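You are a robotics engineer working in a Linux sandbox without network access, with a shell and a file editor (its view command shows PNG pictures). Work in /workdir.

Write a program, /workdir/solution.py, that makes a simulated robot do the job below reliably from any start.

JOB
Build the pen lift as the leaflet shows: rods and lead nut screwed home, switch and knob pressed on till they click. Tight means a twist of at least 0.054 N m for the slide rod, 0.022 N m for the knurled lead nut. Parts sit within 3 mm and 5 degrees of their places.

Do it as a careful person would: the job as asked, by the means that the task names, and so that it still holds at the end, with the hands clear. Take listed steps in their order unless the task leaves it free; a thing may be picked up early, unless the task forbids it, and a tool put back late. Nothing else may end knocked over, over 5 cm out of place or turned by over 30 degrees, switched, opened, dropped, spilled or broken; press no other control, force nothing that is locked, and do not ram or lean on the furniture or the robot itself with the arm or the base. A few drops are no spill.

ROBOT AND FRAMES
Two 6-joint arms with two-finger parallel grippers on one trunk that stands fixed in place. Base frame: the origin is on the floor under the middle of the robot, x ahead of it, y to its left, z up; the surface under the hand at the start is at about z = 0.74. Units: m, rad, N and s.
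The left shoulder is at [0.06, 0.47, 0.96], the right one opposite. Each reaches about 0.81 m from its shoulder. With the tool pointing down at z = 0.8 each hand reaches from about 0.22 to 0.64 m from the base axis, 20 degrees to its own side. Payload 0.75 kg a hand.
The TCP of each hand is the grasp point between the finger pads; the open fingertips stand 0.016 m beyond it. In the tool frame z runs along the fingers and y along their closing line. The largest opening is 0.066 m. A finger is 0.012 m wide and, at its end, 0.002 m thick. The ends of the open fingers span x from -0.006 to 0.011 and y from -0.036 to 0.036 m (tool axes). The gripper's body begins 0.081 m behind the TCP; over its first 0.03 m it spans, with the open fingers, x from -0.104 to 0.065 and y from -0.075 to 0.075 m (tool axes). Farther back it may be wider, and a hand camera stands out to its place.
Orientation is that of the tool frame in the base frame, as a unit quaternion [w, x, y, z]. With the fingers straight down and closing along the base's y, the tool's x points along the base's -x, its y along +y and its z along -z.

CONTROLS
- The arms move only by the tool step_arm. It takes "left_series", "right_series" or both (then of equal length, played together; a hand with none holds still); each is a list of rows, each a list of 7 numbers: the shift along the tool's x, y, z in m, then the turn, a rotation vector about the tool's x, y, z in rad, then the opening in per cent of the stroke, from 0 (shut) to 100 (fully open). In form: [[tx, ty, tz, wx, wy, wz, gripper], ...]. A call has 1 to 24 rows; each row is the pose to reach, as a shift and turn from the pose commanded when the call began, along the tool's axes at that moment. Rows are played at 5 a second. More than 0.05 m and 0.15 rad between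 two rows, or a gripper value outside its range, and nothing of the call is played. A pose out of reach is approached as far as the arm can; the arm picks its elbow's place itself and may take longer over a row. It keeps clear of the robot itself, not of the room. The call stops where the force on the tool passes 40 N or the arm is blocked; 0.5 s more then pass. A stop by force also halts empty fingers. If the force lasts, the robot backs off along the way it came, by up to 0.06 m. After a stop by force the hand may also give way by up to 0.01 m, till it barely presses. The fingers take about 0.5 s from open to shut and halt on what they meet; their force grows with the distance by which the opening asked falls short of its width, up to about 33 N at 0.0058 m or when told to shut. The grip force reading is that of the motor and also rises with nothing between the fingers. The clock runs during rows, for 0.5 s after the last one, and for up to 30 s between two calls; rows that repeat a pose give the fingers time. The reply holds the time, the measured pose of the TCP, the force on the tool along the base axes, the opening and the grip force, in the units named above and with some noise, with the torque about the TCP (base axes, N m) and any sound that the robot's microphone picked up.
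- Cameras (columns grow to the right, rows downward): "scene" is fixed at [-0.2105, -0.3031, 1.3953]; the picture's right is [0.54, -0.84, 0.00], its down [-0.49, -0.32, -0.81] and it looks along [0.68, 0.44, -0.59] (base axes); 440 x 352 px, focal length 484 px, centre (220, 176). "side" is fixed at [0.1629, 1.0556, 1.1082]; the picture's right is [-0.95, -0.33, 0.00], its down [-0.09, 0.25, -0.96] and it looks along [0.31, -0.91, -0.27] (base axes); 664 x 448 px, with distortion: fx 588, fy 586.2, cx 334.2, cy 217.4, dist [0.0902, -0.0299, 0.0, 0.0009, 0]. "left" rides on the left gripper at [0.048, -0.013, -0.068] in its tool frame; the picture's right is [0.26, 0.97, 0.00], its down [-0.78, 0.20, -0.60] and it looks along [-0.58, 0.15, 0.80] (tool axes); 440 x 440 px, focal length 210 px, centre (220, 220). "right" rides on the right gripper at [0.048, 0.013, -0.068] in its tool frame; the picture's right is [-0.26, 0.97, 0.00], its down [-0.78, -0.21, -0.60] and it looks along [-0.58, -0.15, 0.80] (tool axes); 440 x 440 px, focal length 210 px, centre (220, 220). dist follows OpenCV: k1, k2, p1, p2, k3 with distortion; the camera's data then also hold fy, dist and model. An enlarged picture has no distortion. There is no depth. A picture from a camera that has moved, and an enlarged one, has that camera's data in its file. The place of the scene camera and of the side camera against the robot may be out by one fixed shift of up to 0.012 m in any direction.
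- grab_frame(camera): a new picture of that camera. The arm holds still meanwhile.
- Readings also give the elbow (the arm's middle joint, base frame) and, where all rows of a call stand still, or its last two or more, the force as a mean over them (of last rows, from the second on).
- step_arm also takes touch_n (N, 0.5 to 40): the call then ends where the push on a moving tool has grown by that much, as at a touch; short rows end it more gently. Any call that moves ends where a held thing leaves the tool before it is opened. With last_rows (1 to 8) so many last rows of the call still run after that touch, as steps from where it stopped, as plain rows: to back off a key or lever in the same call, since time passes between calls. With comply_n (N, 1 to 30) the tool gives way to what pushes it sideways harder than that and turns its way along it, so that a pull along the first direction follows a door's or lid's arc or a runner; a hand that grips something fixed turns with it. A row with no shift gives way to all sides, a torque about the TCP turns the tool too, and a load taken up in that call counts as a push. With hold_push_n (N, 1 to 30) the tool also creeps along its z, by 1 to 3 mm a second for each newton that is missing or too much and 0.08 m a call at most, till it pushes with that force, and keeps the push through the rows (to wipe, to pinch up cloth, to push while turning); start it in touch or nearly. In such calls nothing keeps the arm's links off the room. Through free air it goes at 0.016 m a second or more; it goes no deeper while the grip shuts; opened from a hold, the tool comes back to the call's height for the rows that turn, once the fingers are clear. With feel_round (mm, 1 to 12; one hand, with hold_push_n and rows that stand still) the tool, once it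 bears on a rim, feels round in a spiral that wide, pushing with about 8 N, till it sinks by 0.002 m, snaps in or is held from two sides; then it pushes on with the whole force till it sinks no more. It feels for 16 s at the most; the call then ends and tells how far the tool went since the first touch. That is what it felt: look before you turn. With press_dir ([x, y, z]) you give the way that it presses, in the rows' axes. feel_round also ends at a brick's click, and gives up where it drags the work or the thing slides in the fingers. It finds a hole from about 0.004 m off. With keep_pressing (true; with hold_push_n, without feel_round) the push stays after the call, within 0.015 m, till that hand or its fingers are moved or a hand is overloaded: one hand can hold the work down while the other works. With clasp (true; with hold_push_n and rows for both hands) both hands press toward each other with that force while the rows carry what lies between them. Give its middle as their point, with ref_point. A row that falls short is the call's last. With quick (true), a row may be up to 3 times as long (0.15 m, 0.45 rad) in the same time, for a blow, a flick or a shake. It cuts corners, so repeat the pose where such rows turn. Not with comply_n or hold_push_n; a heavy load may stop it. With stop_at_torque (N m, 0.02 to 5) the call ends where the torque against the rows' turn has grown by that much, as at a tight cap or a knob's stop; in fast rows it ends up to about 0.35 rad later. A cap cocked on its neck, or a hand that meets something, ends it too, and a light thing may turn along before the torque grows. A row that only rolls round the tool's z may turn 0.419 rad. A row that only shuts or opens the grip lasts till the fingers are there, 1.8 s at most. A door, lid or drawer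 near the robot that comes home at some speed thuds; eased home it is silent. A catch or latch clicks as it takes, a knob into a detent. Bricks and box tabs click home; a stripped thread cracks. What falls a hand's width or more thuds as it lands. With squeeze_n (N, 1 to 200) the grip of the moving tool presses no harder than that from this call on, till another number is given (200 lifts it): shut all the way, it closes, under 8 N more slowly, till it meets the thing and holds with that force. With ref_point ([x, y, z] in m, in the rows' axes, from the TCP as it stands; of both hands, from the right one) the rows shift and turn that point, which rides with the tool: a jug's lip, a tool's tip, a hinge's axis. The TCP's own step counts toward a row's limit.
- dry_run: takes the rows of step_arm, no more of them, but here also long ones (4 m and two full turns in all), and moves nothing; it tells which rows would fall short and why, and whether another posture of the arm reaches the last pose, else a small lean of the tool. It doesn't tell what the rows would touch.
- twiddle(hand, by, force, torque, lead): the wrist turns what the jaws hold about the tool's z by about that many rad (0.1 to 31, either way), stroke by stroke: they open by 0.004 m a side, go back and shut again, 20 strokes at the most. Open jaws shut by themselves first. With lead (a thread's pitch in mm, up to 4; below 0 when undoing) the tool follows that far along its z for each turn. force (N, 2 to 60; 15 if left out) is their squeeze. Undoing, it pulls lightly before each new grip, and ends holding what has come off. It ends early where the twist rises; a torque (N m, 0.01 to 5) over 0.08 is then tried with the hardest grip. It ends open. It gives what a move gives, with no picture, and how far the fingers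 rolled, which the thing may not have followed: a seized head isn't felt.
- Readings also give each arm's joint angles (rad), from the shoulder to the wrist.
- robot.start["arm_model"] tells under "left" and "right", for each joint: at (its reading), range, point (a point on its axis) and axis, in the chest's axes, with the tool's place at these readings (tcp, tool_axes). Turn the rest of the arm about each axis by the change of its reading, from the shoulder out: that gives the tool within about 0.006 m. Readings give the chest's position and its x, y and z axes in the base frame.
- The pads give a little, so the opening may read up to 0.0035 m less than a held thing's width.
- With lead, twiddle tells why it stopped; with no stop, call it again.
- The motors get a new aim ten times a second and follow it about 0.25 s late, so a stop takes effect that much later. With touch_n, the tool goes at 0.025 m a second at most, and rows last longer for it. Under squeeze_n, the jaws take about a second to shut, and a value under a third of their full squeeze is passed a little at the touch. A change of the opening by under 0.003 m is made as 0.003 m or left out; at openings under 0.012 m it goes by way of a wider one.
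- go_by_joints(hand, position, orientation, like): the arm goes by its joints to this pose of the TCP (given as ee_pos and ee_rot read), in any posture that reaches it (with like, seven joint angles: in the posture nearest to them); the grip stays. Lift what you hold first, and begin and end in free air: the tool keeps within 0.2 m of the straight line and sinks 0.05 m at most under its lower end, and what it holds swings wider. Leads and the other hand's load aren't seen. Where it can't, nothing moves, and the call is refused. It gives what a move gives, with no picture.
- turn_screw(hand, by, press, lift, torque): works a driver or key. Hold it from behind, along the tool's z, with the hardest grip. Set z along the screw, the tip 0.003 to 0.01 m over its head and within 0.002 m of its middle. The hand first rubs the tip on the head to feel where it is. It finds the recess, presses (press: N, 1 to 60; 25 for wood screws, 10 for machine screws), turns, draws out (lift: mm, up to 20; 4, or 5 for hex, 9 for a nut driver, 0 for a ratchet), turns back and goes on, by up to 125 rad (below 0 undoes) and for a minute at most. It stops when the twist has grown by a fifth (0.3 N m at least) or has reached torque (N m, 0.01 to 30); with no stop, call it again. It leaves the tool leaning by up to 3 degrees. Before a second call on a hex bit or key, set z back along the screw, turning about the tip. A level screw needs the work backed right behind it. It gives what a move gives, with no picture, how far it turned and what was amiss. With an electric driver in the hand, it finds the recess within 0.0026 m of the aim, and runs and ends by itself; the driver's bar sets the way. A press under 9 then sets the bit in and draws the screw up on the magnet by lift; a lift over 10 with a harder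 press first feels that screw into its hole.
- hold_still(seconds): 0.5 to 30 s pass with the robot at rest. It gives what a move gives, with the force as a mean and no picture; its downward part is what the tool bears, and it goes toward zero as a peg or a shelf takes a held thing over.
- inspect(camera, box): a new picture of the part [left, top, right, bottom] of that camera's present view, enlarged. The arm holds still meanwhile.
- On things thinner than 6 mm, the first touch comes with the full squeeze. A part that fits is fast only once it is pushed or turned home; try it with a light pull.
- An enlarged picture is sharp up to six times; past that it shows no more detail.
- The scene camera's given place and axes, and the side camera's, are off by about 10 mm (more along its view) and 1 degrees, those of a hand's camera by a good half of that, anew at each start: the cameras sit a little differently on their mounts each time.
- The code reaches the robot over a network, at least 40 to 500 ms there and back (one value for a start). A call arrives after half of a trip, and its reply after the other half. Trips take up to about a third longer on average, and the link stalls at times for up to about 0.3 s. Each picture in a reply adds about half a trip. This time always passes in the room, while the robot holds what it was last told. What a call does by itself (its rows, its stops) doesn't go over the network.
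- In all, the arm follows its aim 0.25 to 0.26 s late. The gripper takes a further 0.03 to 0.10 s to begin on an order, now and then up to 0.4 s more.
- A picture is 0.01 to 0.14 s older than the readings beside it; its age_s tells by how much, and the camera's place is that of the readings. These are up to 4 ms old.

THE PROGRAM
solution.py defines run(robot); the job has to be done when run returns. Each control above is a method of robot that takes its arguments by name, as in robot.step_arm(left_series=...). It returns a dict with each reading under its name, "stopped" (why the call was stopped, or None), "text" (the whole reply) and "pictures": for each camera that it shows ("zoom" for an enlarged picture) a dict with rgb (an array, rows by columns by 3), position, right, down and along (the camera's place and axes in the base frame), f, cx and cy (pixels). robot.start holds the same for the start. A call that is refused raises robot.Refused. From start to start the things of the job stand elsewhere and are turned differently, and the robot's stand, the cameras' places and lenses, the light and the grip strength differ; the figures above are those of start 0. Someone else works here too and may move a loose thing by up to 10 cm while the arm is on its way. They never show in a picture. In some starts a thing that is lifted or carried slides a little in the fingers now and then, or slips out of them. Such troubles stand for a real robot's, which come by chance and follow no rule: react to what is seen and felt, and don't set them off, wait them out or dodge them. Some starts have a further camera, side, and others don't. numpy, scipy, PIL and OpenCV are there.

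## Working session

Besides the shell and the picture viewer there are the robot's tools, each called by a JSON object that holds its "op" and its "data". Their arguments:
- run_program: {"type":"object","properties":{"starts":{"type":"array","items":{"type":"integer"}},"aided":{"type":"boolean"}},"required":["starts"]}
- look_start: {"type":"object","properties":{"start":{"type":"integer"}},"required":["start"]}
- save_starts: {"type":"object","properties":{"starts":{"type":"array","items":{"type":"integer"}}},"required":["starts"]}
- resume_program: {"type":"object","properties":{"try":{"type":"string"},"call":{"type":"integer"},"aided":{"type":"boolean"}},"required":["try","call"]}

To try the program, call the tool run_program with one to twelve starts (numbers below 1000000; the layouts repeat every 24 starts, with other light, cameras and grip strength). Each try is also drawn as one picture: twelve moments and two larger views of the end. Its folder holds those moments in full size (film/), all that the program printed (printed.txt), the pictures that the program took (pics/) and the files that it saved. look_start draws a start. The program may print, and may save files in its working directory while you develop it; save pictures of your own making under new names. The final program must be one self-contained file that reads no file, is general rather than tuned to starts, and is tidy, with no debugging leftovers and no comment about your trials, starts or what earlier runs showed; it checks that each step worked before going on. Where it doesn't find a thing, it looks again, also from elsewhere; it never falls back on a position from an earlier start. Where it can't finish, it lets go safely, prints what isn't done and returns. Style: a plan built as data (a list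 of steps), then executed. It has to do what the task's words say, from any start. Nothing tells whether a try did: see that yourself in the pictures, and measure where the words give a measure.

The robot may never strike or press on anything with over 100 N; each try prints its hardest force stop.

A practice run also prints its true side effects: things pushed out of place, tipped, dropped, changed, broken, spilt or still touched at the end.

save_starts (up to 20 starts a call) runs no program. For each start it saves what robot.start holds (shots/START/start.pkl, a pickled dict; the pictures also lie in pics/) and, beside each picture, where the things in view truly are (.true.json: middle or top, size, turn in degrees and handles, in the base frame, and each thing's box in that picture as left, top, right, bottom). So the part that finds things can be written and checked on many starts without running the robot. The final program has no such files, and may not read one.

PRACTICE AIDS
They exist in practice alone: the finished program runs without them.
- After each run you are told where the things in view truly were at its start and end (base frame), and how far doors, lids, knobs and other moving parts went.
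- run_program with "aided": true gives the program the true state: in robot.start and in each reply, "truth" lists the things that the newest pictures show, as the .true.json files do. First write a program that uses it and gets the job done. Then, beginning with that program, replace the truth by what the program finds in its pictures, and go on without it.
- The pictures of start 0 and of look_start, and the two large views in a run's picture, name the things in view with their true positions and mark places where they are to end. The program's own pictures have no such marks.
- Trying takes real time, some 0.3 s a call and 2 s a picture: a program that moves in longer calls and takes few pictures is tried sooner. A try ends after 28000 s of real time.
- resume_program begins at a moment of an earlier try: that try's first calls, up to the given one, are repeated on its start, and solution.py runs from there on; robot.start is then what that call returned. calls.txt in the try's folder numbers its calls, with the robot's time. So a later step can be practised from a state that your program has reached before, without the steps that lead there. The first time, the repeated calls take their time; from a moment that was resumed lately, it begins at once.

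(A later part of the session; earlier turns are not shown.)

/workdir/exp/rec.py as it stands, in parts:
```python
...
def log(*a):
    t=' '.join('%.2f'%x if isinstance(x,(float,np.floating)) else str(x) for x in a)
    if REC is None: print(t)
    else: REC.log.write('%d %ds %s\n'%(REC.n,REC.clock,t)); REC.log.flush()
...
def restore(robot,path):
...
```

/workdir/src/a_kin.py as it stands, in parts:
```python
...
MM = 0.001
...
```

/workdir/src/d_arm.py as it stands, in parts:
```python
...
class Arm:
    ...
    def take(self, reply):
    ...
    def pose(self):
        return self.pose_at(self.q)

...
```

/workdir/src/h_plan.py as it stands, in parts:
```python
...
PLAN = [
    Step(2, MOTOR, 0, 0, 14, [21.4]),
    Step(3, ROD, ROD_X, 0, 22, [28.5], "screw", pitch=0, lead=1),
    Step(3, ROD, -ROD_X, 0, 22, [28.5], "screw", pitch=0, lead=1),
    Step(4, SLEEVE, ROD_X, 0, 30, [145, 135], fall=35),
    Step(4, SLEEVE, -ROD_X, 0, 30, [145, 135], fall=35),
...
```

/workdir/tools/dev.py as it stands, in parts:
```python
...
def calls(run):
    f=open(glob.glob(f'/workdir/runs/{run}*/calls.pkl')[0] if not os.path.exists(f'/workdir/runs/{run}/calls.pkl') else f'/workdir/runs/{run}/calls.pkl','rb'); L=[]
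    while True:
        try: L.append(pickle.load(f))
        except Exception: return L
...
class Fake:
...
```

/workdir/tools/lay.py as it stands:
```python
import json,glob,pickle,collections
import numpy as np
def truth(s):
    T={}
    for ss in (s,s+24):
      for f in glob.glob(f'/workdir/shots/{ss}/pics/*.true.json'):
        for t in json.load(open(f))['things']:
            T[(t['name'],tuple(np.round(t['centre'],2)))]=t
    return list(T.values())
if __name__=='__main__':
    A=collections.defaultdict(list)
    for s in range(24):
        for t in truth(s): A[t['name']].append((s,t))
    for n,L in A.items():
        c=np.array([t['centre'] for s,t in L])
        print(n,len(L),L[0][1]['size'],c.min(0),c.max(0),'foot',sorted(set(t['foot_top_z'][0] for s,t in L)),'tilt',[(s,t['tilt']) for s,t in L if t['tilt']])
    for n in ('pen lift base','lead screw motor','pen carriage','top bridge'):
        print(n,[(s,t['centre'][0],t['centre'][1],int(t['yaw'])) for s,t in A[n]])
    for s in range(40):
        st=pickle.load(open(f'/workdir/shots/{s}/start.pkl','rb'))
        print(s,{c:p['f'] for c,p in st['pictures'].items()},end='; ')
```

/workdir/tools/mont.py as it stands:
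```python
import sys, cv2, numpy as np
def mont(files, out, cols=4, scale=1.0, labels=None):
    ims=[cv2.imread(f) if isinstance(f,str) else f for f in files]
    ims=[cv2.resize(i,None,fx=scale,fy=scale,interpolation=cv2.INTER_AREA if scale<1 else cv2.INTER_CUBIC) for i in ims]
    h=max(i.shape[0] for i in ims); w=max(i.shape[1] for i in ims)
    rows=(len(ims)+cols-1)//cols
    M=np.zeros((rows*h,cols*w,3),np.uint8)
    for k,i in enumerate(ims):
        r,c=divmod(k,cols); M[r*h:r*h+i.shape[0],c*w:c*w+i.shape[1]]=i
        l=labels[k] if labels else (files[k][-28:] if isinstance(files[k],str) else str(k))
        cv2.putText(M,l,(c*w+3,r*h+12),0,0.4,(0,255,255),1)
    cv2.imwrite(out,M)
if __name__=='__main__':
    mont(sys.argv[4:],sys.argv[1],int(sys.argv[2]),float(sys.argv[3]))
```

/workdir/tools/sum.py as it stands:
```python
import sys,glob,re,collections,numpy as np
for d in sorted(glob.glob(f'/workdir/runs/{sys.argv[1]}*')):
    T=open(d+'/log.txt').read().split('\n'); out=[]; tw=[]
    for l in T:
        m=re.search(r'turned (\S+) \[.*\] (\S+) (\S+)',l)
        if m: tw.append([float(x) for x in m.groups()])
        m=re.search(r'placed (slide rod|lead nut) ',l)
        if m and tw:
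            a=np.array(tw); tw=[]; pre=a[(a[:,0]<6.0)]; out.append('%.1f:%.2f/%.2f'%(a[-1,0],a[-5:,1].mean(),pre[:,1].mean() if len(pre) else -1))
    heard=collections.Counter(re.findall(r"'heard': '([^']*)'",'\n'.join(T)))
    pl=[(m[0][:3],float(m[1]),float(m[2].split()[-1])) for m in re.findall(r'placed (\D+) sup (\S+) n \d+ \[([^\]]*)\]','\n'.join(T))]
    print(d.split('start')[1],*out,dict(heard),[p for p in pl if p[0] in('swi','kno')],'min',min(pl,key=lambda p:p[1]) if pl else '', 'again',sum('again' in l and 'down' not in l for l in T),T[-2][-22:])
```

{"op": "run_program", "data": {"starts": [122,117,115,104,118,107,116,110]}}

```text
start 122: the program ran to its end; ended at 2144 s after 1095 calls; force stops 0; side effects: none; picture: runs/032_start122/film.png
truly, at the start (base frame, m): pen lift base middle [0.529, 0.044, 0.755], turned -92.0 degrees; lead screw motor middle [0.463, 0.475, 0.817], turned 111.0 degrees; pen carriage middle [0.428, 0.281, 0.759], turned -95.0 degrees; stop sleeve middle [0.57, 0.312, 0.766], turned -82.0 degrees; linear bearing middle [0.32, -0.024, 0.754], turned -57.0 degrees; rubber bumper middle [0.59, -0.136, 0.754], turned 101.0 degrees; stop sleeve middle [0.501, 0.307, 0.766], turned -95.0 degrees; linear bearing middle [0.698, -0.215, 0.754], turned 129.0 degrees; rubber bumper middle [0.52, -0.15, 0.754], turned -90.0 degrees; top bridge middle [0.631, 0.04, 0.746], turned -90.0 degrees; red-sealed bearing middle [0.52, -0.206, 0.758], turned -90.0 degrees; plotter pen middle [0.498, 0.22, 0.803], turned -95.0 degrees; copper pen weight middle [0.393, -0.137, 0.756], turned -6.0 degrees; slide rod middle [0.567, 0.281, 0.81], turned -95.0 degrees; slide rod middle [0.562, 0.217, 0.81], turned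 -95.0 degrees; knurled lead nut middle [0.534, -0.345, 0.748], turned 151.0 degrees
truly, at the end (base frame, m): pen lift base middle [0.415, 0.095, 0.755], turned -90.0 degrees; lead screw motor middle [0.426, 0.095, 0.831], turned -91.0 degrees; pen carriage middle [0.405, 0.095, 0.814], turned -90.0 degrees; stop sleeve middle [0.426, 0.147, 0.787], turned 141.0 degrees; linear bearing middle [0.425, 0.043, 0.823], turned -11.0 degrees; rubber bumper middle [0.425, 0.148, 0.842], turned -142.0 degrees; stop sleeve middle [0.425, 0.043, 0.787], turned 61.0 degrees; linear bearing middle [0.425, 0.147, 0.823], turned 178.0 degrees; rubber bumper middle [0.425, 0.043, 0.842], turned -58.0 degrees; top bridge middle [0.425, 0.095, 0.881], turned -90.0 degrees; red-sealed bearing middle [0.426, 0.095, 0.886], turned -8.0 degrees; plotter pen middle [0.383, 0.096, 0.812], turned 173.0 degrees; copper pen weight middle [0.383, 0.096, 0.833], turned 99.0 degrees; slide rod middle [0.425, 0.043, 0.824], turned 83.0 degrees; slide rod middle [0.426, 0.147, 0.824], turned -107.0 degrees; knurled lead nut middle [0.426, 0.095, 0.828], turned -152.0 degrees
Step 2: the motor is in place.
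Trying again: the slide rod has slipped out of the fingers.
Step 3: the slide rod is in place.
Step 3: the slide rod is in place.
Step 4: the stop sleeve is in place.
Step 4: the stop sleeve is in place.
Step 5: the carriage is in place.
Step 6: the linear bearing is in place.
Step 6: the linear bearing is in place.
Step 7: the lead nut is in place.
Trying again: the switch is not where it was.
Step 7: the switch is in place.
Step 8: the bumper is in place.
Step 8: the bumper is in place.
Step 9: the bridge is in place.
Step 10: the red bearing is in place.
Step 11: the knob is in place.
Step 12: the pen is in place.
Trying again: there is no room to take the weight.
Trying again: there is no room to take the weight.
Trying again: there is no room to take the weight.
Step 13: the weight is in place.

start 117: the program ran to its end; ended at 1954 s after 1020 calls; force stops 9, the hardest at 40 N; side effects: none; picture: runs/032_start117/film.png
truly, at the start (base frame, m): pen lift base middle [0.47, 0.018, 0.755], turned -80.0 degrees; lead screw motor middle [0.586, 0.03, 0.817], turned 19.0 degrees; pen carriage middle [0.359, 0.243, 0.759], turned -92.0 degrees; stop sleeve middle [0.703, 0.298, 0.757], turned -103.0 degrees; linear bearing middle [0.593, 0.143, 0.754], turned 103.0 degrees; rubber bumper middle [0.603, -0.119, 0.745], turned -29.0 degrees; stop sleeve middle [0.431, 0.273, 0.766], turned -92.0 degrees; linear bearing middle [0.7, -0.273, 0.754], turned -163.0 degrees; rubber bumper middle [0.47, -0.2, 0.754], turned -90.0 degrees; top bridge middle [0.42, -0.37, 0.752], turned -85.0 degrees; red-sealed bearing middle [0.47, -0.256, 0.758], turned -90.0 degrees; plotter pen middle [0.431, 0.186, 0.803], turned -92.0 degrees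; copper pen weight middle [0.585, -0.228, 0.747], turned -108.0 degrees; slide rod middle [0.498, 0.251, 0.81], turned -92.0 degrees; slide rod middle [0.495, 0.186, 0.81], turned -92.0 degrees; knurled lead nut middle [0.614, -0.376, 0.748], turned 129.0 degrees
truly, at the end (base frame, m): pen lift base middle [0.361, 0.049, 0.755], turned -68.0 degrees; lead screw motor middle [0.371, 0.053, 0.831], turned -68.0 degrees; pen carriage middle [0.351, 0.045, 0.813], turned -68.0 degrees; stop sleeve middle [0.389, 0.004, 0.787], turned -68.0 degrees; linear bearing middle [0.389, 0.004, 0.823], turned 146.0 degrees; rubber bumper middle [0.351, 0.1, 0.843], turned 111.0 degrees; stop sleeve middle [0.351, 0.101, 0.787], turned 74.0 degrees; rubber bumper middle [0.389, 0.004, 0.843], turned 117.0 degrees; top bridge middle [0.37, 0.053, 0.881], turned -68.0 degrees; red-sealed bearing middle [0.371, 0.053, 0.886], turned 125.0 degrees; plotter pen middle [0.331, 0.038, 0.81], turned -161.0 degrees; copper pen weight middle [0.329, 0.038, 0.832], turned -161.0 degrees; slide rod middle [0.389, 0.004, 0.824], turned 87.0 degrees; slide rod middle [0.351, 0.101, 0.824], turned 86.0 degrees; knurled lead nut middle [0.371, 0.053, 0.829], turned 173.0 degrees; plunger switch middle [0.379, 0.028, 0.83], turned 112.0 degrees
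Trying again: the left arm was stopped: stopped in row 4 (left hand): the force on the tool passed its limit at 40 N (the readings are from after the stop); the commanded pose is now the measured one.
Trying again: the left arm was stopped: stopped in row 3 (left hand): the force on the tool passed its limit at 40 N (the readings are from after the stop); the commanded pose is now the measured one.
Trying again: the left arm was stopped: stopped in row 3 (left hand): the force on the tool passed its limit at 40 N (the readings are from after the stop); the commanded pose is now the measured one.
Trying again: the left arm was stopped: stopped in row 3 (left hand): the force on the tool passed its limit at 40 N (the readings are from after the stop); the commanded pose is now the measured one.
Trying again: the left arm was stopped: stopped in row 3 (left hand): the force on the tool passed its limit at 40 N (the readings are from after the stop); the commanded pose is now the measured one.
Trying again: the left arm was stopped: stopped in row 3 (left hand): the force on the tool passed its limit at 40 N (the readings are from after the stop); the commanded pose is now the measured one.
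Trying again: the left arm was stopped: stopped in row 4 (left hand): the force on the tool passed its limit at 40 N (the readings are from after the stop); the commanded pose is now the measured one.
Trying again: the left arm was stopped: stopped in row 3 (left hand): the force on the tool passed its limit at 40 N (the readings are from after the stop); the commanded pose is now the measured one.
Trying again: the left arm was stopped: stopped in row 4 (left hand): the force on the tool passed its limit at 40 N (the readings are from after the stop); the commanded pose is now the measured one.
Step 2: the motor is in place.
Step 3: the slide rod is in place.
Step 3: the slide rod is in place.
Step 4: the stop sleeve is in place.
Step 4: the stop sleeve is in place.
Step 5: the carriage is in place.
Step 6: the linear bearing is in place.
Step 6: the linear bearing is in place.
Step 7: the lead nut is in place.
Step 7: the switch is in place.
Step 8: the bumper is in place.
Step 8: the bumper is in place.
Step 9: the bridge is in place.
Step 10: the red bearing is in place.
Step 11: the knob is in place.
Step 12: the pen is in place.
Step 13: the weight is in place.

start 115: the program ran to its end; ended at 1675 s after 894 calls; force stops 0; side effects: none; picture: runs/032_start115/film.png
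truly, at the start (base frame, m): pen lift base middle [0.436, 0.169, 0.755], turned -90.0 degrees; lead screw motor middle [0.335, 0.579, 0.817], turned 60.0 degrees; pen carriage middle [0.316, 0.343, 0.759], turned -92.0 degrees; stop sleeve middle [0.566, 0.247, 0.757], turned -104.0 degrees; linear bearing middle [0.47, -0.094, 0.763], turned 170.0 degrees; rubber bumper middle [0.544, 0.079, 0.745], turned 88.0 degrees; stop sleeve middle [0.408, 0.425, 0.766], turned -90.0 degrees; linear bearing middle [0.547, -0.031, 0.754], turned -134.0 degrees; rubber bumper middle [0.42, -0.05, 0.754], turned -91.0 degrees; top bridge middle [0.385, 0.0, 0.755], turned 88.0 degrees; red-sealed bearing middle [0.42, -0.106, 0.758], turned -90.0 degrees; plotter pen middle [0.412, 0.338, 0.803], turned -90.0 degrees; copper pen weight middle [0.496, 0.021, 0.756], turned -56.0 degrees; slide rod middle [0.476, 0.405, 0.81], turned -90.0 degrees; slide rod middle [0.476, 0.34, 0.81], turned -90.0 degrees; knurled lead nut middle [0.273, -0.048, 0.751], turned -96.0 degrees
truly, at the end (base frame, m): pen lift base middle [0.432, 0.171, 0.755], turned -89.0 degrees; lead screw motor middle [0.442, 0.171, 0.831], turned -90.0 degrees; pen carriage middle [0.421, 0.171, 0.814], turned -89.0 degrees; stop sleeve middle [0.442, 0.119, 0.787], turned -70.0 degrees; linear bearing middle [0.443, 0.119, 0.823], turned -141.0 degrees; rubber bumper middle [0.442, 0.119, 0.842], turned 148.0 degrees; stop sleeve middle [0.44, 0.223, 0.787], turned -81.0 degrees; linear bearing middle [0.441, 0.223, 0.823], turned 128.0 degrees; rubber bumper middle [0.44, 0.223, 0.842], turned 115.0 degrees; top bridge middle [0.442, 0.171, 0.881], turned -89.0 degrees; red-sealed bearing middle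 [0.442, 0.171, 0.886], turned 5.0 degrees; plotter pen middle [0.4, 0.17, 0.812], turned 180.0 degrees; copper pen weight middle [0.399, 0.171, 0.833], turned -66.0 degrees; slide rod middle [0.443, 0.119, 0.824], turned 91.0 degrees; slide rod middle [0.441, 0.223, 0.824], turned 113.0 degrees; knurled lead nut middle [0.442, 0.171, 0.828], turned 8.0 degrees
Step 2: the motor is in place.
Step 3: the slide rod is in place.
Step 3: the slide rod is in place.
Step 4: the stop sleeve is in place.
Step 4: the stop sleeve is in place.
Step 5: the carriage is in place.
Step 6: the linear bearing is in place.
Step 6: the linear bearing is in place.
Step 7: the lead nut is in place.
Step 7: the switch is in place.
Step 8: the bumper is in place.
Step 8: the bumper is in place.
Step 9: the bridge is in place.
Step 10: the red bearing is in place.
Step 11: the knob is in place.
Step 12: the pen is in place.
Step 13: the weight is in place.

start 104: the program ran to its end; ended at 1685 s after 866 calls; force stops 1, the hardest at 40 N; side effects: none; picture: runs/032_start104/film.png
truly, at the start (base frame, m): pen lift base middle [0.474, 0.241, 0.755], turned -87.0 degrees; lead screw motor middle [0.651, 0.543, 0.817], turned 115.0 degrees; pen carriage middle [0.34, 0.505, 0.759], turned -85.0 degrees; stop sleeve middle [0.579, 0.504, 0.757], turned -21.0 degrees; linear bearing middle [0.306, 0.239, 0.754], turned 178.0 degrees; rubber bumper middle [0.511, -0.024, 0.754], turned 114.0 degrees; stop sleeve middle [0.428, 0.472, 0.766], turned -90.0 degrees; linear bearing middle [0.566, 0.334, 0.754], turned 36.0 degrees; rubber bumper middle [0.47, 0.0, 0.754], turned -90.0 degrees; top bridge middle [0.365, 0.012, 0.762], turned -77.0 degrees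; red-sealed bearing middle [0.47, -0.056, 0.758], turned -90.0 degrees; plotter pen middle [0.432, 0.385, 0.803], turned -90.0 degrees; copper pen weight middle [0.295, -0.085, 0.747], turned 172.0 degrees; slide rod middle [0.496, 0.452, 0.81], turned -90.0 degrees; slide rod middle [0.496, 0.387, 0.81], turned -90.0 degrees; knurled lead nut middle [0.344, -0.21, 0.748], turned -152.0 degrees
truly, at the end (base frame, m): pen lift base middle [0.471, 0.242, 0.755], turned -86.0 degrees; lead screw motor middle [0.481, 0.242, 0.831], turned -87.0 degrees; pen carriage middle [0.46, 0.241, 0.814], turned -86.0 degrees; stop sleeve middle [0.484, 0.191, 0.787], turned -152.0 degrees; linear bearing middle [0.484, 0.191, 0.822], turned 115.0 degrees; rubber bumper middle [0.511, -0.024, 0.754], turned 114.0 degrees; stop sleeve middle [0.477, 0.295, 0.787], turned 129.0 degrees; linear bearing middle [0.477, 0.294, 0.822], turned 106.0 degrees; rubber bumper middle [0.47, 0.0, 0.754], turned -90.0 degrees; top bridge middle [0.346, 0.01, 0.755], turned -87.0 degrees; red-sealed bearing middle [0.47, -0.056, 0.758], turned -90.0 degrees; plotter pen middle [0.433, 0.385, 0.803], turned -90.0 degrees; copper pen weight middle [0.295, -0.085, 0.747], turned 172.0 degrees; slide rod middle [0.477, 0.294, 0.824], turned 117.0 degrees; slide rod middle [0.484, 0.191, 0.824], turned 116.0 degrees; knurled lead nut middle [0.481, 0.242, 0.828], turned 121.0 degrees
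Step 2: the motor is in place.
Step 3: the slide rod is in place.
Step 3: the slide rod is in place.
Step 4: the stop sleeve is in place.
Step 4: the stop sleeve is in place.
Step 5: the carriage is in place.
Step 6: the linear bearing is in place.
Step 6: the linear bearing is in place.
Step 7: the lead nut is in place.
Trying again: the switch is not in its place.
Stopping: no switch is to be found. Not fitted: switch, bumper, bumper, bridge, red bearing, knob, pen, weight.

start 118: the program ran to its end; ended at 1767 s after 930 calls; force stops 0; side effects: none; picture: runs/032_start118/film.png
truly, at the start (base frame, m): pen lift base middle [0.428, 0.173, 0.755], turned -84.0 degrees; lead screw motor middle [0.527, 0.573, 0.817], turned -85.0 degrees; pen carriage middle [0.331, 0.384, 0.759], turned -92.0 degrees; stop sleeve middle [0.366, 0.618, 0.757], turned 50.0 degrees; linear bearing middle [0.297, -0.025, 0.763], turned -25.0 degrees; rubber bumper middle [0.412, 0.052, 0.751], turned -174.0 degrees; stop sleeve middle [0.402, 0.414, 0.766], turned -92.0 degrees; linear bearing middle [0.377, 0.007, 0.763], turned 158.0 degrees; rubber bumper middle [0.419, -0.044, 0.754], turned -93.0 degrees; top bridge middle [0.331, -0.162, 0.756], turned 58.0 degrees; red-sealed bearing middle [0.416, -0.1, 0.758], turned -93.0 degrees; plotter pen middle [0.403, 0.327, 0.803], turned -92.0 degrees; copper pen weight middle [0.418, -0.214, 0.747], turned -104.0 degrees; slide rod middle [0.47, 0.391, 0.81], turned -92.0 degrees; slide rod middle [0.467, 0.326, 0.81], turned -92.0 degrees; knurled lead nut middle [0.477, -0.185, 0.753], turned 96.0 degrees
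truly, at the end (base frame, m): pen lift base middle [0.423, 0.174, 0.755], turned -82.0 degrees; lead screw motor middle [0.434, 0.176, 0.831], turned -83.0 degrees; pen carriage middle [0.413, 0.173, 0.814], turned -82.0 degrees; stop sleeve middle [0.441, 0.124, 0.787], turned -75.0 degrees; linear bearing middle [0.44, 0.125, 0.823], turned -82.0 degrees; rubber bumper middle [0.426, 0.228, 0.842], turned -164.0 degrees; stop sleeve middle [0.426, 0.228, 0.787], turned -120.0 degrees; linear bearing middle [0.426, 0.228, 0.823], turned 178.0 degrees; rubber bumper middle [0.44, 0.124, 0.842], turned -51.0 degrees; top bridge middle [0.433, 0.176, 0.881], turned 98.0 degrees; red-sealed bearing middle [0.434, 0.176, 0.886], turned -76.0 degrees; plotter pen middle [0.391, 0.171, 0.812], turned -174.0 degrees; copper pen weight middle [0.391, 0.171, 0.833], turned 161.0 degrees; slide rod middle [0.44, 0.124, 0.824], turned 96.0 degrees; slide rod middle [0.426, 0.227, 0.824], turned 96.0 degrees; knurled lead nut middle [0.434, 0.176, 0.828], turned -166.0 degrees
Step 2: the motor is in place.
Step 3: the slide rod is in place.
Step 3: the slide rod is in place.
Step 4: the stop sleeve is in place.
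Step 4: the stop sleeve is in place.
Step 5: the carriage is in place.
Step 6: the linear bearing is in place.
Step 6: the linear bearing is in place.
Step 7: the lead nut is in place.
Step 7: the switch is in place.
Step 8: the bumper is in place.
Step 8: the bumper is in place.
Step 9: the bridge is in place.
Step 10: the red bearing is in place.
Step 11: the knob is in place.
Step 12: the pen is in place.
Step 13: the weight is in place.

start 107: the program ran to its end; ended at 1934 s after 1002 calls; force stops 0; side effects: none; picture: runs/032_start107/film.png
truly, at the start (base frame, m): pen lift base middle [0.511, 0.135, 0.755], turned -103.0 degrees; lead screw motor middle [0.671, 0.481, 0.817], turned -134.0 degrees; pen carriage middle [0.369, 0.34, 0.759], turned -86.0 degrees; stop sleeve middle [0.331, 0.457, 0.766], turned -55.0 degrees; linear bearing middle [0.515, -0.132, 0.763], turned 125.0 degrees; rubber bumper middle [0.623, -0.056, 0.745], turned -82.0 degrees; stop sleeve middle [0.438, 0.378, 0.766], turned -86.0 degrees; linear bearing middle [0.54, 0.005, 0.754], turned 65.0 degrees; rubber bumper middle [0.47, -0.1, 0.754], turned -90.0 degrees; top bridge middle [0.406, -0.103, 0.763], turned 77.0 degrees; red-sealed bearing middle [0.47, -0.156, 0.758], turned -90.0 degrees; plotter pen middle [0.447, 0.291, 0.803], turned -86.0 degrees; copper pen weight middle [0.594, -0.17, 0.747], turned -1.0 degrees; slide rod middle [0.507, 0.362, 0.81], turned -86.0 degrees; slide rod middle [0.511, 0.297, 0.81], turned -86.0 degrees; knurled lead nut middle [0.592, -0.306, 0.748], turned -39.0 degrees
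truly, at the end (base frame, m): pen lift base middle [0.474, 0.147, 0.755], turned -104.0 degrees; lead screw motor middle [0.484, 0.144, 0.831], turned -105.0 degrees; pen carriage middle [0.463, 0.149, 0.814], turned -104.0 degrees; stop sleeve middle [0.496, 0.195, 0.787], turned 26.0 degrees; linear bearing middle [0.47, 0.094, 0.823], turned -50.0 degrees; rubber bumper middle [0.496, 0.195, 0.842], turned 89.0 degrees; stop sleeve middle [0.47, 0.094, 0.787], turned 53.0 degrees; linear bearing middle [0.496, 0.195, 0.823], turned -160.0 degrees; rubber bumper middle [0.47, 0.094, 0.842], turned -22.0 degrees; top bridge middle [0.483, 0.144, 0.881], turned 76.0 degrees; red-sealed bearing middle [0.484, 0.144, 0.886], turned -74.0 degrees; plotter pen middle [0.442, 0.155, 0.812], turned 13.0 degrees; copper pen weight middle [0.441, 0.154, 0.833], turned 70.0 degrees; slide rod middle [0.496, 0.195, 0.824], turned 105.0 degrees; slide rod middle [0.47, 0.094, 0.824], turned 104.0 degrees; knurled lead nut middle [0.484, 0.144, 0.828], turned 24.0 degrees
Step 2: the motor is in place.
Step 3: the slide rod is in place.
Step 3: the slide rod is in place.
Step 4: the stop sleeve is in place.
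Step 4: the stop sleeve is in place.
Step 5: the carriage is in place.
Step 6: the linear bearing is in place.
Step 6: the linear bearing is in place.
Trying again: the lead nut is not where it was.
Step 7: the lead nut is in place.
Step 7: the switch is in place.
Step 8: the bumper is in place.
Step 8: the bumper is in place.
Step 9: the bridge is in place.
Step 10: the red bearing is in place.
Step 11: the knob is in place.
Step 12: the pen is in place.
Step 13: the weight is in place.

start 116: the program ran to its end; ended at 1767 s after 889 calls; force stops 0; side effects: none; picture: runs/032_start116/film.png
truly, at the start (base frame, m): pen lift base middle [0.478, 0.245, 0.755], turned -93.0 degrees; lead screw motor middle [0.525, 0.558, 0.826], turned 77.0 degrees; pen carriage middle [0.41, 0.599, 0.756], turned -99.0 degrees; stop sleeve middle [0.49, 0.51, 0.766], turned 104.0 degrees; linear bearing middle [0.578, -0.062, 0.754], turned -180.0 degrees; rubber bumper middle [0.593, 0.064, 0.745], turned 47.0 degrees; stop sleeve middle [0.458, 0.475, 0.766], turned -90.0 degrees; linear bearing middle [0.527, -0.207, 0.754], turned 71.0 degrees; rubber bumper middle [0.47, 0.0, 0.754], turned -90.0 degrees; top bridge middle [0.404, 0.073, 0.759], turned -144.0 degrees; red-sealed bearing middle [0.47, -0.056, 0.758], turned -90.0 degrees; plotter pen middle [0.462, 0.388, 0.803], turned -90.0 degrees; copper pen weight middle [0.587, 0.186, 0.747], turned -13.0 degrees; slide rod middle [0.526, 0.455, 0.81], turned -90.0 degrees; slide rod middle [0.526, 0.39, 0.81], turned -90.0 degrees; knurled lead nut middle [0.59, 0.121, 0.748], turned 28.0 degrees
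truly, at the end (base frame, m): pen lift base middle [0.477, 0.246, 0.755], turned -93.0 degrees; lead screw motor middle [0.487, 0.245, 0.831], turned -93.0 degrees; pen carriage middle [0.466, 0.247, 0.814], turned -93.0 degrees; stop sleeve middle [0.484, 0.194, 0.787], turned -20.0 degrees; linear bearing middle [0.49, 0.297, 0.823], turned -37.0 degrees; rubber bumper middle [0.489, 0.297, 0.842], turned 75.0 degrees; stop sleeve middle [0.49, 0.297, 0.787], turned 38.0 degrees; linear bearing middle [0.484, 0.193, 0.823], turned -61.0 degrees; rubber bumper middle [0.483, 0.193, 0.842], turned -54.0 degrees; top bridge middle [0.487, 0.245, 0.881], turned -93.0 degrees; red-sealed bearing middle [0.487, 0.245, 0.886], turned 8.0 degrees; plotter pen middle [0.445, 0.249, 0.812], turned -4.0 degrees; copper pen weight middle [0.445, 0.249, 0.833], turned 32.0 degrees; slide rod middle [0.484, 0.193, 0.824], turned 99.0 degrees; slide rod middle [0.49, 0.297, 0.824], turned 99.0 degrees; knurled lead nut middle [0.487, 0.245, 0.828], turned 33.0 degrees
Step 2: the motor is in place.
Step 3: the slide rod is in place.
Step 3: the slide rod is in place.
Step 4: the stop sleeve is in place.
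Step 4: the stop sleeve is in place.
Trying again: the left arm was stopped: stopped in row 5 (left hand): the held thing left the tool; the commanded pose is now the measured one.
Step 5: the carriage is in place.
Step 6: the linear bearing is in place.
Step 6: the linear bearing is in place.
Step 7: the lead nut is in place.
Step 7: the switch is in place.
Step 8: the bumper is in place.
Step 8: the bumper is in place.
Step 9: the bridge is in place.
Step 10: the red bearing is in place.
Step 11: the knob is in place.
Step 12: the pen is in place.
Step 13: the weight is in place.

start 110: the program ran to its end; ended at 1794 s after 891 calls; force stops 1, the hardest at 40 N; side effects: none; picture: runs/032_start110/film.png
truly, at the start (base frame, m): pen lift base middle [0.419, 0.073, 0.755], turned -97.0 degrees; lead screw motor middle [0.492, 0.455, 0.817], turned 41.0 degrees; pen carriage middle [0.34, 0.326, 0.759], turned -87.0 degrees; stop sleeve middle [0.48, 0.334, 0.766], turned -13.0 degrees; linear bearing middle [0.531, -0.039, 0.754], turned -71.0 degrees; rubber bumper middle [0.481, -0.245, 0.754], turned 73.0 degrees; stop sleeve middle [0.414, 0.324, 0.766], turned -90.0 degrees; linear bearing middle [0.569, -0.284, 0.754], turned 41.0 degrees; rubber bumper middle [0.41, -0.153, 0.754], turned -88.0 degrees; top bridge middle [0.322, -0.223, 0.76], turned 66.0 degrees; red-sealed bearing middle [0.412, -0.209, 0.758], turned -88.0 degrees; plotter pen middle [0.418, 0.237, 0.803], turned -90.0 degrees; copper pen weight middle [0.432, -0.053, 0.753], turned 107.0 degrees; slide rod middle [0.482, 0.304, 0.81], turned -90.0 degrees; slide rod middle [0.482, 0.239, 0.81], turned -90.0 degrees; knurled lead nut middle [0.447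, -0.332, 0.748], turned -174.0 degrees
truly, at the end (base frame, m): pen lift base middle [0.412, 0.087, 0.755], turned -97.0 degrees; lead screw motor middle [0.421, 0.085, 0.831], turned -98.0 degrees; pen carriage middle [0.401, 0.088, 0.814], turned -97.0 degrees; stop sleeve middle [0.427, 0.137, 0.787], turned -126.0 degrees; linear bearing middle [0.428, 0.137, 0.822], turned -32.0 degrees; rubber bumper middle [0.481, -0.245, 0.754], turned 73.0 degrees; stop sleeve middle [0.415, 0.034, 0.787], turned 62.0 degrees; linear bearing middle [0.415, 0.034, 0.822], turned 45.0 degrees; rubber bumper middle [0.41, -0.153, 0.754], turned -88.0 degrees; top bridge middle [0.322, -0.223, 0.76], turned 66.0 degrees; red-sealed bearing middle [0.411, -0.208, 0.758], turned -88.0 degrees; plotter pen middle [0.419, 0.237, 0.803], turned -90.0 degrees; copper pen weight middle [0.432, -0.053, 0.753], turned 107.0 degrees; slide rod middle [0.428, 0.137, 0.824], turned 107.0 degrees; slide rod middle [0.415, 0.034, 0.824], turned 55.0 degrees; knurled lead nut middle [0.421, 0.085, 0.828], turned 89.0 degrees
Step 2: the motor is in place.
Step 3: the slide rod is in place.
Step 3: the slide rod is in place.
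Step 4: the stop sleeve is in place.
Step 4: the stop sleeve is in place.
Step 5: the carriage is in place.
Step 6: the linear bearing is in place.
Step 6: the linear bearing is in place.
Trying again: the right arm was stopped: stopped in row 9 (right hand): the held thing left the tool; the commanded pose is now the measured one.
Step 7: the lead nut is in place.
Trying again: the switch is not in its place.
Stopping: no switch is to be found. Not fitted: switch, bumper, bumper, bridge, red bearing, knob, pen, weight.
```

```bash
cd /workdir; for r in 104 110; do echo "=== $r"; grep -A28 "pick switch left" runs/032_start$r/log.txt | cut -c1-220; done; python3 tools/sum.py 032
```

```text
=== 104
620 1247s == pick switch left cost 2.08 lean 20.00 tilt 0.00
623 1253s hover switch sup 0.62 n 150 [-0.1  0.2  1.6] [-0.1 -0.4  1.5]
624 1255s miss left 0 [ 0.7 -1.3  3.4]
629 1263s gripped [0.6 0.2 0.7] 19.20 33.10
631 1265s held switch sup 0.62 n 97 [0.3 0.3 0.1] [ 0.6 -1.2  1. ]
631 1265s put down 3.24 [370.  140.  740.4]
634 1272s held switch sup 0.58 n 94 [0.1 0.  0.1] [-0.1  0.1 -0.1]
637 1279s == pick switch left cost 0.00 lean 0.00 tilt 0.00
641 1288s hover switch sup 0.66 n 150 [ 0.2 -2.2  1.1] [-0.7  0.3 -0.2]
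644 1294s gripped [-0.5 -0.1 -0.3] 18.80 33.10
646 1296s held switch sup 0.59 n 102 [-1.   0.3  1.5] [ 1.2  2.3 -1. ]
649 1306s held switch sup 0.56 n 104 [-0. -0. -0.] [ 0. -0.  0.]
650 1306s whole sup 0.64 n 875 [-0.7  0.7  1.5] [ 0.  -0.   0.1]
651 1306s mouth switch sup 0.77 n 25 [ 0.4 -1.1  0. ] [ 0. -0.  0.]
652 1309s over entry [ 0.  -0.4  0.2]
653 1311s entered 3.50 [ 0.5 -0.3 -2.2]
655 1318s press from 1.24
656 1319s pressed 5.00 [ 0.1 -0.2  0.3] [-9.5, 5.1, 8.2]
657 1321s pressed 8.00 [ 0.4 -0.2 -0. ] [10.4, -6.2, 20.1]
658 1322s pressed 11.00 [ 0.4 -0.1 -0. ] [2.6, -1.6, 19.5]
659 1324s pressed 12.00 [ 0.3 -0.1 -0. ] [7.3, -4.0, 23.2]
667 1339s pressed 5.00 [ 0.6 -0.3 -0. ] [-4.8, 3.6, 11.8]
668 1340s pressed 8.00 [ 0.4 -0.3 -0.1] [-4.7, 2.2, 14.1]
669 1342s pressed 11.00 [ 0.3 -0.1 -0.2] [8.3, -5.2, 19.4]
670 1343s pressed 14.00 [ 0.4  0.1 -0.3] [7.7, -4.7, 24.2]
671 1345s pressed 17.00 [ 0.5  0.1 -0.5] [12.6, -7.9, 31.7]
672 1346s pressed 20.00 [ 0.4  0.4 -0.6] [2.8, -3.0, 31.2]
673 1348s pressed 23.00 [ 0.3  0.4 -0.6] [2.8, 0.1, 33.4]
674 1349s    ** step_arm {'stopped': 'stopped in row 4 (left hand): the force on the tool passed its limit at 40 N (the readings are from after the stop); the commanded pose is now the measured one'}
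674 1349s Traceback (most recent call last): | line 751, in press_until_click | line 697, in play | <run_path>.Trouble: the left arm was stopped: stopped in row 4 (left hand): the force on the tool passed its limit at 40
680 1362s front sup 0.57 n 1269 [-0.6  0.4  0.4] [-0. -0.  0.]
681 1362s placed switch sup 0.27 n 114 [ 0.5  0.4 -4.6] [ 0.2  0.3 -0.3]
682 1362s placed switch sup 0.25 n 116 [ 0.2  0.7 -3.5] [-0.   0.2  0.1]
684 1365s front sup 0.58 n 1302 [0.3 0.5 0.2] [-0.  -0.  -0.1]
685 1365s placed switch sup 0.26 n 150 [ 0.2 -0.9  1.4] [-1.4 -0.2 -0.5]
686 1365s placed switch sup 0.25 n 150 [ 0.2 -1.   1.4] [-1.4 -0.3 -0.6]
=== 110
643 1336s == pick switch left cost 1.45 lean 20.00 tilt 0.00
645 1341s hover switch sup 0.61 n 150 [-0.4 -0.3  0.6] [-0.8 -0.6  0.4]
646 1343s miss left 0 [ 0.7 -0.9  2.4]
649 1348s miss left 1 [-0.9  1.4 -2.9]
652 1353s gripped [0.7 0.4 0. ] 18.90 33.00
654 1356s held switch sup 0.58 n 89 [-0.9  0.2  0.1] [1.1 0.4 0.7]
654 1356s put down 3.35 [560.  340.  739.8]
656 1361s held switch sup 0.58 n 89 [0. 0. 0.] [ 0. -0. -0.]
659 1369s == pick switch left cost 0.01 lean 0.00 tilt 0.00
662 1373s hover switch sup 0.62 n 150 [-0.8  0.4  0.8] [-0.1 -0.5  0.6]
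665 1378s gripped [ 0.6  0.1 -0.3] 18.90 33.20
667 1381s held switch sup 0.70 n 93 [-1.1  0.2  1.3] [0.9 0.3 0.3]
670 1389s held switch sup 0.66 n 92 [-0. -0. -0.] [-0. -0.  0.]
671 1389s whole sup 0.70 n 639 [0.1 0.3 1.3] [ 0.  -0.  -0.1]
672 1389s mouth switch sup 0.68 n 42 [0.3 0.2 0. ] [-0.   0.   0.1]
674 1394s over entry [ 0.5 -0.2 -0.3]
675 1397s entered 3.50 [ 0.9  0.6 -0.5]
677 1404s press from 2.74
678 1405s pressed 5.00 [1.2 1.  0. ] [-6.5, 7.0, 8.3]
679 1407s pressed 8.00 [ 1.1  1.2 -0.1] [-3.2, 3.4, 13.6]
680 1409s pressed 11.00 [ 1.   1.3 -0.2] [11.1, -12.8, 21.5]
681 1410s pressed 12.00 [ 0.9  1.4 -0.2] [-0.3, 0.8, 19.3]
690 1427s pressed 5.00 [ 0.1  0.  -0.5] [2.2, -2.1, 10.5]
691 1428s pressed 8.00 [ 0.2  0.  -1. ] [2.1, -1.9, 17.3]
692 1430s pressed 11.00 [ 0.1  0.3 -1.1] [-2.1, 2.0, 19.0]
693 1432s pressed 14.00 [-0.1  0.5 -1.3] [12.3, -13.9, 26.0]
694 1433s pressed 17.00 [-0.1  1.3 -1.3] [-10.1, 10.0, 21.5]
695 1435s pressed 20.00 [-0.2  1.6 -1.7] [-8.6, 9.9, 25.9]
696 1437s    ** step_arm {'stopped': 'stopped in row 4 (left hand): the force on the tool passed its limit at 40 N (the readings are from after the stop); the commanded pose is now the measured one'}
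696 1437s Traceback (most recent call last): | line 751, in press_until_click | line 697, in play | <run_path>.Trouble: the left arm was stopped: stopped in row 4 (left hand): the force on the tool passed its limit at 40
702 1449s front sup 0.64 n 1309 [-0.  -0.   0.3] [-0. -0.  0.]
703 1449s placed switch sup 0.26 n 150 [0.  0.4 1.6] [ 0.8 -0.2  0.6]
704 1449s placed switch sup 0.26 n 150 [0.  0.3 1.6] [ 0.9 -0.3  0.6]
706 1453s front sup 0.65 n 1372 [0.5 0.3 0.4] [-0.  -0.  -0.1]
707 1453s placed switch sup 0.31 n 117 [ 0.1 -1.2 -3.2] [-0.   0.  -0.1]
708 1453s placed switch sup 0.31 n 117 [ 0.1 -1.3 -3. ] [-0.2 -0.1 -0.2]
710 1458s front sup 0.63 n 1202 [-0.3  0.4  0.4] [-0.  0.  0.]
104 6.6:0.09/0.01 6.4:0.13/0.01 6.5:0.09/0.02 {} [('swi', 0.27, -4.6), ('swi', 0.25, -3.5), ('swi', 0.26, 1.4), ('swi', 0.25, 1.4), ('swi', 0.2, -0.0), ('swi', 0.19, -1.0)] min ('swi', 0.19, -1.0) again 0 4s END cpu 146 mem 325
107 6.4:0.08/0.02 6.4:0.11/0.04 6.5:0.15/0.04 {'snap': 2} [('swi', 0.78, -0.0), ('kno', 0.66, 0.5)] min ('lin', 0.47, 0.3) again 0 4s END cpu 132 mem 320
110 6.4:0.09/0.04 6.4:0.10/0.04 6.4:0.14/0.03 {} [('swi', 0.26, 1.6), ('swi', 0.26, 1.6), ('swi', 0.31, -3.2), ('swi', 0.31, -3.0), ('swi', 0.24, 4.5), ('swi', 0.24, 4.5)] min ('swi', 0.24, 4.5) again 0 4s END cpu 155 mem 324
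115 6.4:0.09/0.03 6.4:0.11/0.03 6.5:0.08/0.00 {'snap': 2} [('swi', 0.78, 0.3), ('kno', 0.68, 0.5)] min ('lea', 0.58, 1.4) again 0 4s END cpu 143 mem 337
116 6.4:0.09/0.04 6.4:0.13/0.02 6.5:0.11/0.05 {'snap': 2} [('swi', 0.8, 0.1), ('kno', 0.69, 0.7)] min ('red', 0.55, -1.4) again 0 7s END cpu 129 mem 319
117 6.4:0.09/0.05 6.6:0.10/0.04 6.4:0.14/0.06 {'snap': 2} [('swi', 0.76, 0.1), ('kno', 0.65, 0.4)] min ('red', 0.57, -0.9) again 0 3s END cpu 174 mem 324
118 6.5:0.12/0.04 6.5:0.10/0.05 6.4:0.12/0.04 {'snap': 2} [('swi', 0.77, 0.5), ('kno', 0.66, 0.1)] min ('lea', 0.57, 1.5) again 0 6s END cpu 138 mem 319
122 6.4:0.11/0.03 6.4:0.08/0.04 6.5:0.10/0.04 {'snap': 2} [('swi', 0.82, 0.4), ('kno', 0.75, -0.1)] min ('lin', 0.57, 0.1) again 0 4s END cpu 182 mem 324
```

```bash
cd /workdir; python3 - <<'E'
import glob,cv2,numpy as np
rows=[]
for r,ids in (('104',('0641','0649','0651','0681')),('110',('0662','0670','0672','0703'))):
    rows.append(np.hstack([cv2.resize(cv2.imread(glob.glob(f'/workdir/runs/032_start{r}/dbg/{i}_*')[0]),(380,380)) for i in ids]))
cv2.imwrite('/workdir/view/m.png',np.vstack(rows))
E
for r in runs/03[012]*; do echo $r $(grep -h -E "mouth switch|entered 3.50|press from" $r/log.txt | head -3 | cut -d' ' -f3- | tr '\n' ' '); done
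```

```text
runs/030_start100 mouth switch sup 0.78 n 30 [-0.1 0.4 0. ] [0. 0. 0.1] entered 3.50 [ 0.4 -0.2 -1.6] press from 1.79
runs/030_start103 mouth switch sup 0.69 n 37 [ 0.1 -1.4 0. ] [-0. -0. -0.1] entered 3.50 [ 0.4 0.5 -3.5] press from 0.39
runs/030_start97 mouth switch sup 0.64 n 33 [0. 0.3 0. ] [0. 0. 0.1] entered 3.50 [-0.1 -0.6 -2.6] press from 0.88
runs/030_start99 mouth switch sup 0.79 n 33 [-0.8 -1. 0. ] [0. 0. 0.] entered 3.50 [ 0.5 0. -2.2] press from 1.08
runs/031_start101 mouth switch sup 0.71 n 28 [ 0.2 -1.9 0. ] [-0. -0. -0.] entered 3.50 [ 0.1 1. -2.1] press from 0.88
runs/031_start102 mouth switch sup 0.66 n 30 [ 0.1 0.4 -0. ] [0. 0. 0.] entered 3.50 [ 0.2 0.9 -0.6] press from 3.00
runs/031_start106 mouth switch sup 0.80 n 25 [ 0.1 -0.3 -0. ] [ 0. 0. -0.1] entered 3.50 [-0.3 0.2 -3.4] press from 0.21
runs/031_start108 mouth switch sup 0.80 n 20 [ 0. -0.5 -0. ] [-0. 0. -0.1] entered 3.50 [-0.2 0.1 -0.9] press from 0.33
runs/031_start114 mouth switch sup 0.72 n 36 [-0.4 0.5 -0. ] [ 0. 0. -0.1] entered 3.50 [ 0.3 -0.8 -3.2] press from 0.18
runs/031_start124 mouth switch sup 0.62 n 36 [-0.2 0.4 0. ] [0. 0. 0.1] entered 3.50 [-0.3 -0.5 -3.4] press from -0.15
runs/031_start96 mouth switch sup 0.58 n 31 [0.4 0.2 0. ] [0. 0. 0.1] entered 3.50 [ 0.1 0.1 -2. ] press from 1.86
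runs/031_start98 mouth switch sup 0.58 n 50 [0.1 0.7 0. ] [ 0. -0. 0.1] entered 3.50 [-0.1 -0.2 -3.2] press from 0.56
runs/032_start104 mouth switch sup 0.77 n 25 [ 0.4 -1.1 0. ] [ 0. -0. 0.] entered 3.50 [ 0.5 -0.3 -2.2] press from 1.24
runs/032_start107 mouth switch sup 0.77 n 33 [-0.4 -1.2 -0. ] [-0. -0. 0.1] entered 3.50 [ 1.2 0.2 -2.8] press from 0.54
runs/032_start110 mouth switch sup 0.68 n 42 [0.3 0.2 0. ] [-0. 0. 0.1] entered 3.50 [ 0.9 0.6 -0.5] press from 2.74
runs/032_start115 mouth switch sup 0.52 n 46 [-0.4 -0.1 0. ] [-0. -0. 0.1] entered 3.50 [ 0.4 -1. -3. ] press from 0.48
runs/032_start116 mouth switch sup 0.71 n 35 [0.4 0.1 0. ] [-0. 0. 0.1] entered 3.50 [-0.5 -1.1 -2.4] press from 1.07
runs/032_start117 mouth switch sup 0.75 n 34 [-0.1 -0.5 -0. ] [-0. 0. -0.1] entered 3.50 [-0.1 0.4 -2.9] press from -0.07
runs/032_start118 mouth switch sup 0.57 n 34 [-0.1 -1. -0. ] [-0. 0. -0.1] entered 3.50 [-0.2 -0.3 -2.8] press from -0.25
runs/032_start122 mouth switch sup 0.79 n 38 [-0.4 -0.4 -0. ] [-0. 0. -0.1] entered 3.50 [-0.2 -0.2 -2.8] press from 0.91
```

View /workdir/view/m.png

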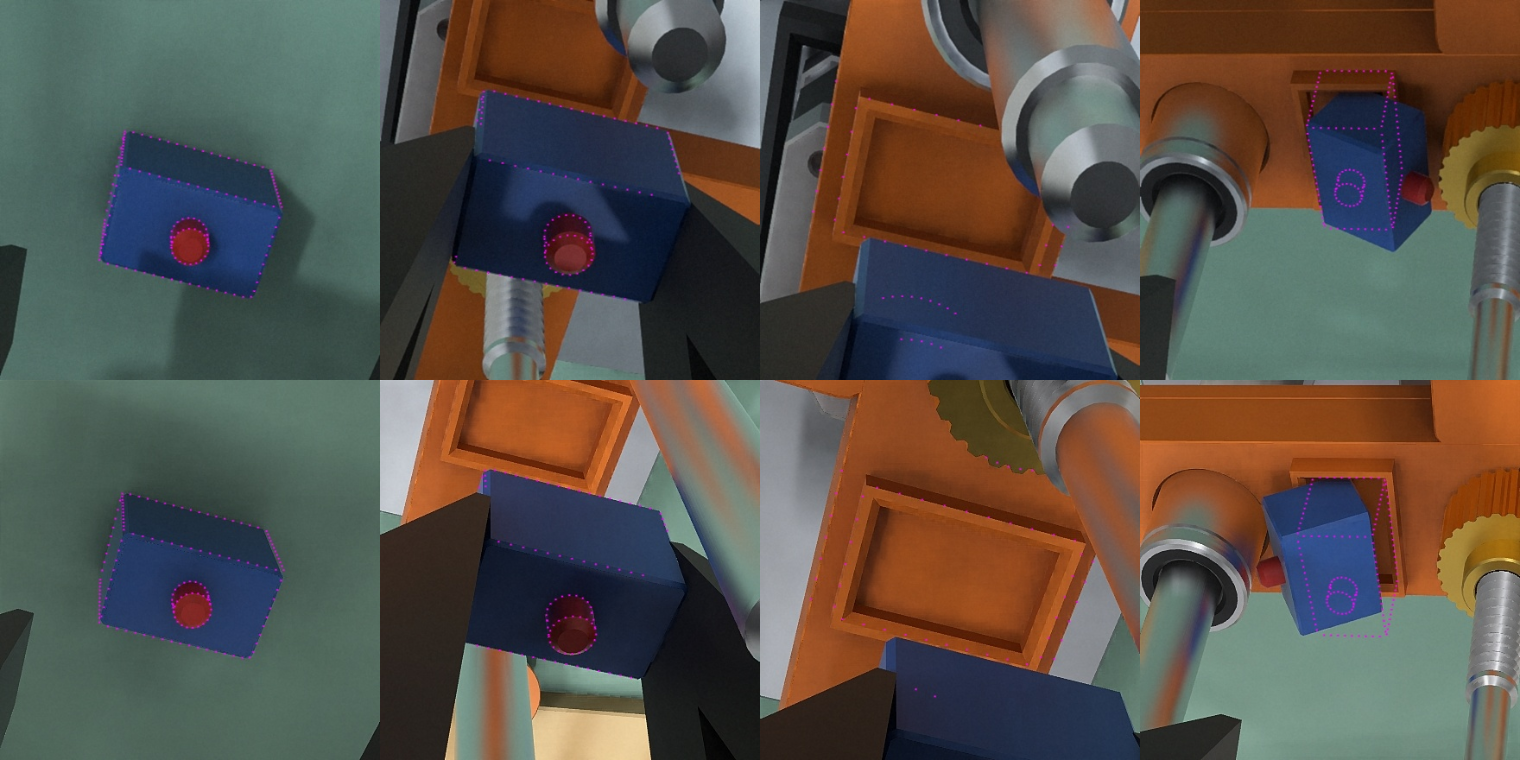

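```bash
cd /workdir; cat > /tmp/t.py <<'E'
exec(open('/workdir/tools/dev.py').read())
import re
def fits(r):
    f=open(r+'/fits.pkl','rb'); L=[]
    while True:
        try: L.append(pickle.load(f))
        except Exception: return L
for r in sorted(glob.glob('/workdir/runs/03[012]*')):
    F=fits(r); L=calls(os.path.basename(r)); lines=open(r+'/log.txt').read().split('\n')
    i=next(k for k,f in enumerate(F) if f[1]=='mouth switch'); hold=F[i-2][4]; first=F[i-3][3]
    n0=F[i][0]
    B=restore(Fake(None),r+'/state_9.pkl'); a=B.left
    seat=F[i][4]@PLAN[9].seat
    out=[]
    for n in range(n0+1,n0+16):
        rep=L[n][3]
        if 'left_ee_pos' not in rep: break
        a.take(rep); d=a.pose[:3,:3].T@((a.pose@hold)[:3,3]-seat[:3,3])/MM
        out.append((n,d,'snap' in str(rep.get('heard')),a.width))
    ent=next(int(l.split()[0]) for l in lines if 'entered 3.50' in l)
    c=next((o for o in out if o[2]),None)
    print(r[-12:],'hold',(hold[:3,3])/MM,'first',(first[:3,3])/MM,'tip %.1f'%np.degrees(hold[0,2]),'wz %.1f'%((F[i-1][4][2,3]-B.bench.level)/MM),'ent',[o[1] for o in out if o[0]==ent][0],'click',c and (c[0]-ent,c[1]))
E
python3 /tmp/t.py | sed 's/array//g; s/  */ /g'
```

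```text
030_start100 hold [ 4.06 -0.07 21.04] first [ 3.56 0. 22.36] tip -1.0 wz 0.7 ent [-0.28 0.36 -1.87] click (5, ([-0.15, 0.14, -0.87]))
030_start103 hold [ 2.23 0.01 23.78] first [ 2.42 -0. 22.41] tip 0.5 wz 1.1 ent [-0.46 -0.51 -0. ] click (5, ([-1.07, 0.26, 1.1 ]))
/030_start97 hold [ 2.24 0.19 24.62] first [ 2.97 0. 23.83] tip -0.2 wz 0.8 ent [ 0.58 0.11 -0.88] click (4, ([ 1.08, -0.22, 0.42]))
/030_start99 hold [ 4.03 -0.18 21.27] first [ 3.96 0. 21.57] tip 0.1 wz 1.0 ent [-0.31 -0.42 -1.27] click (4, ([-0.22, -0.23, 0.04]))
031_start101 hold [ 2.76 0.11 21.34] first [ 3.06 0. 22.15] tip 0.6 wz 1.7 ent [-1.02 -0.01 -1.37] click (4, ([-1.26, 0.51, 1.11]))
031_start102 hold [ 3.92 0.02 22.59] first [ 3.6 -0. 23.36] tip -0.3 wz 1.4 ent [ 0.88 0.21 -2.89] click None
031_start106 hold [ 4.51 0.04 20.15] first [ 3.51 -0. 22.7 ] tip -0.6 wz 2.1 ent [-0.21 0.28 -0.1 ] click (4, ([-0.46, -0.41, 1.27]))
031_start108 hold [ 2.22 0.14 21.28] first [ 2.89 0. 21.78] tip 0.4 wz 1.0 ent [ 0.15 -0.13 -2.58] click (5, ([-0.51, -0.3 , 0.93]))
031_start114 hold [ 3.19 -0.03 22.56] first [ 3.28 -0. 22.71] tip 0.4 wz 1.8 ent [-0.89 0.05 -0.34] click (5, ([-0.69, 0.36, 0.93]))
031_start124 hold [ 3.87 0.11 21.64] first [ 3.44 0. 21.36] tip -0.2 wz 1.5 ent [ 0.49 0.27 -0.05] click (4, ([ 0.28, -0.25, 0.84]))
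/031_start96 hold [ 3.67 0.14 20.31] first [ 3.2 -0. 21.2] tip 0.1 wz 0.6 ent [-0.09 -0.05 -1.48] click (3, ([ 0.33, 0.37, -0.46]))
/031_start98 hold [ 2.25 -0.07 21.89] first [ 2.73 0. 21.47] tip 0.4 wz 0.6 ent [-0.24 -0.11 -0.27] click (5, ([-0.26, -0.57, 0.94]))
032_start104 hold [ 3.44 0.15 24.06] first [ 4.1 -0. 22.57] tip -2.3 wz 1.5 ent [ 0.24 -0.5 -1.32] click None
032_start107 hold [ 2.91 0.13 21.72] first [ 3.27 -0. 21.55] tip 0.3 wz 1.1 ent [-0.47 -1.09 -0.65] click (4, ([-0.49, 0.19, 0.65]))
032_start110 hold [ 1.65 0.06 23.38] first [ 2.68 -0. 22.1 ] tip -0.4 wz 1.3 ent [ 0.64 0.88 -2.96] click None
032_start115 hold [ 1.89 0.06 21.94] first [ 3.07 0. 21.88] tip 0.3 wz 1.4 ent [-1. 0.4 -0.49] click (5, ([-0.71, 0.59, 0.81]))
032_start116 hold [ 2.55 -0.03 22.53] first [ 2.8 -0. 22.93] tip 0.1 wz 0.7 ent [-1.09 -0.44 -1.06] click (5, ([-1.11, -0.91, 0.52]))
032_start117 hold [ 3.07 -0.04 24.34] first [ 3.55 0. 22.67] tip 0.6 wz 0.9 ent [ 0.42 0.12 -0.61] click (5, ([ 0.39, -0.2 , 1.65]))
032_start118 hold [ 2.61 0.08 21.99] first [ 2.57 -0. 22.69] tip 0.3 wz 2.1 ent [-0.29 -0.27 -0.74] click (5, ([-0.27, 0.3 , 1.51]))
032_start122 hold [ 3.62 -0.06 22.28] first [ 3.17 -0. 20.95] tip -0.1 wz 0.6 ent [-0.18 -0.2 -0.69] click (3, ([0.08, 0.1 , 0.28]))
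```

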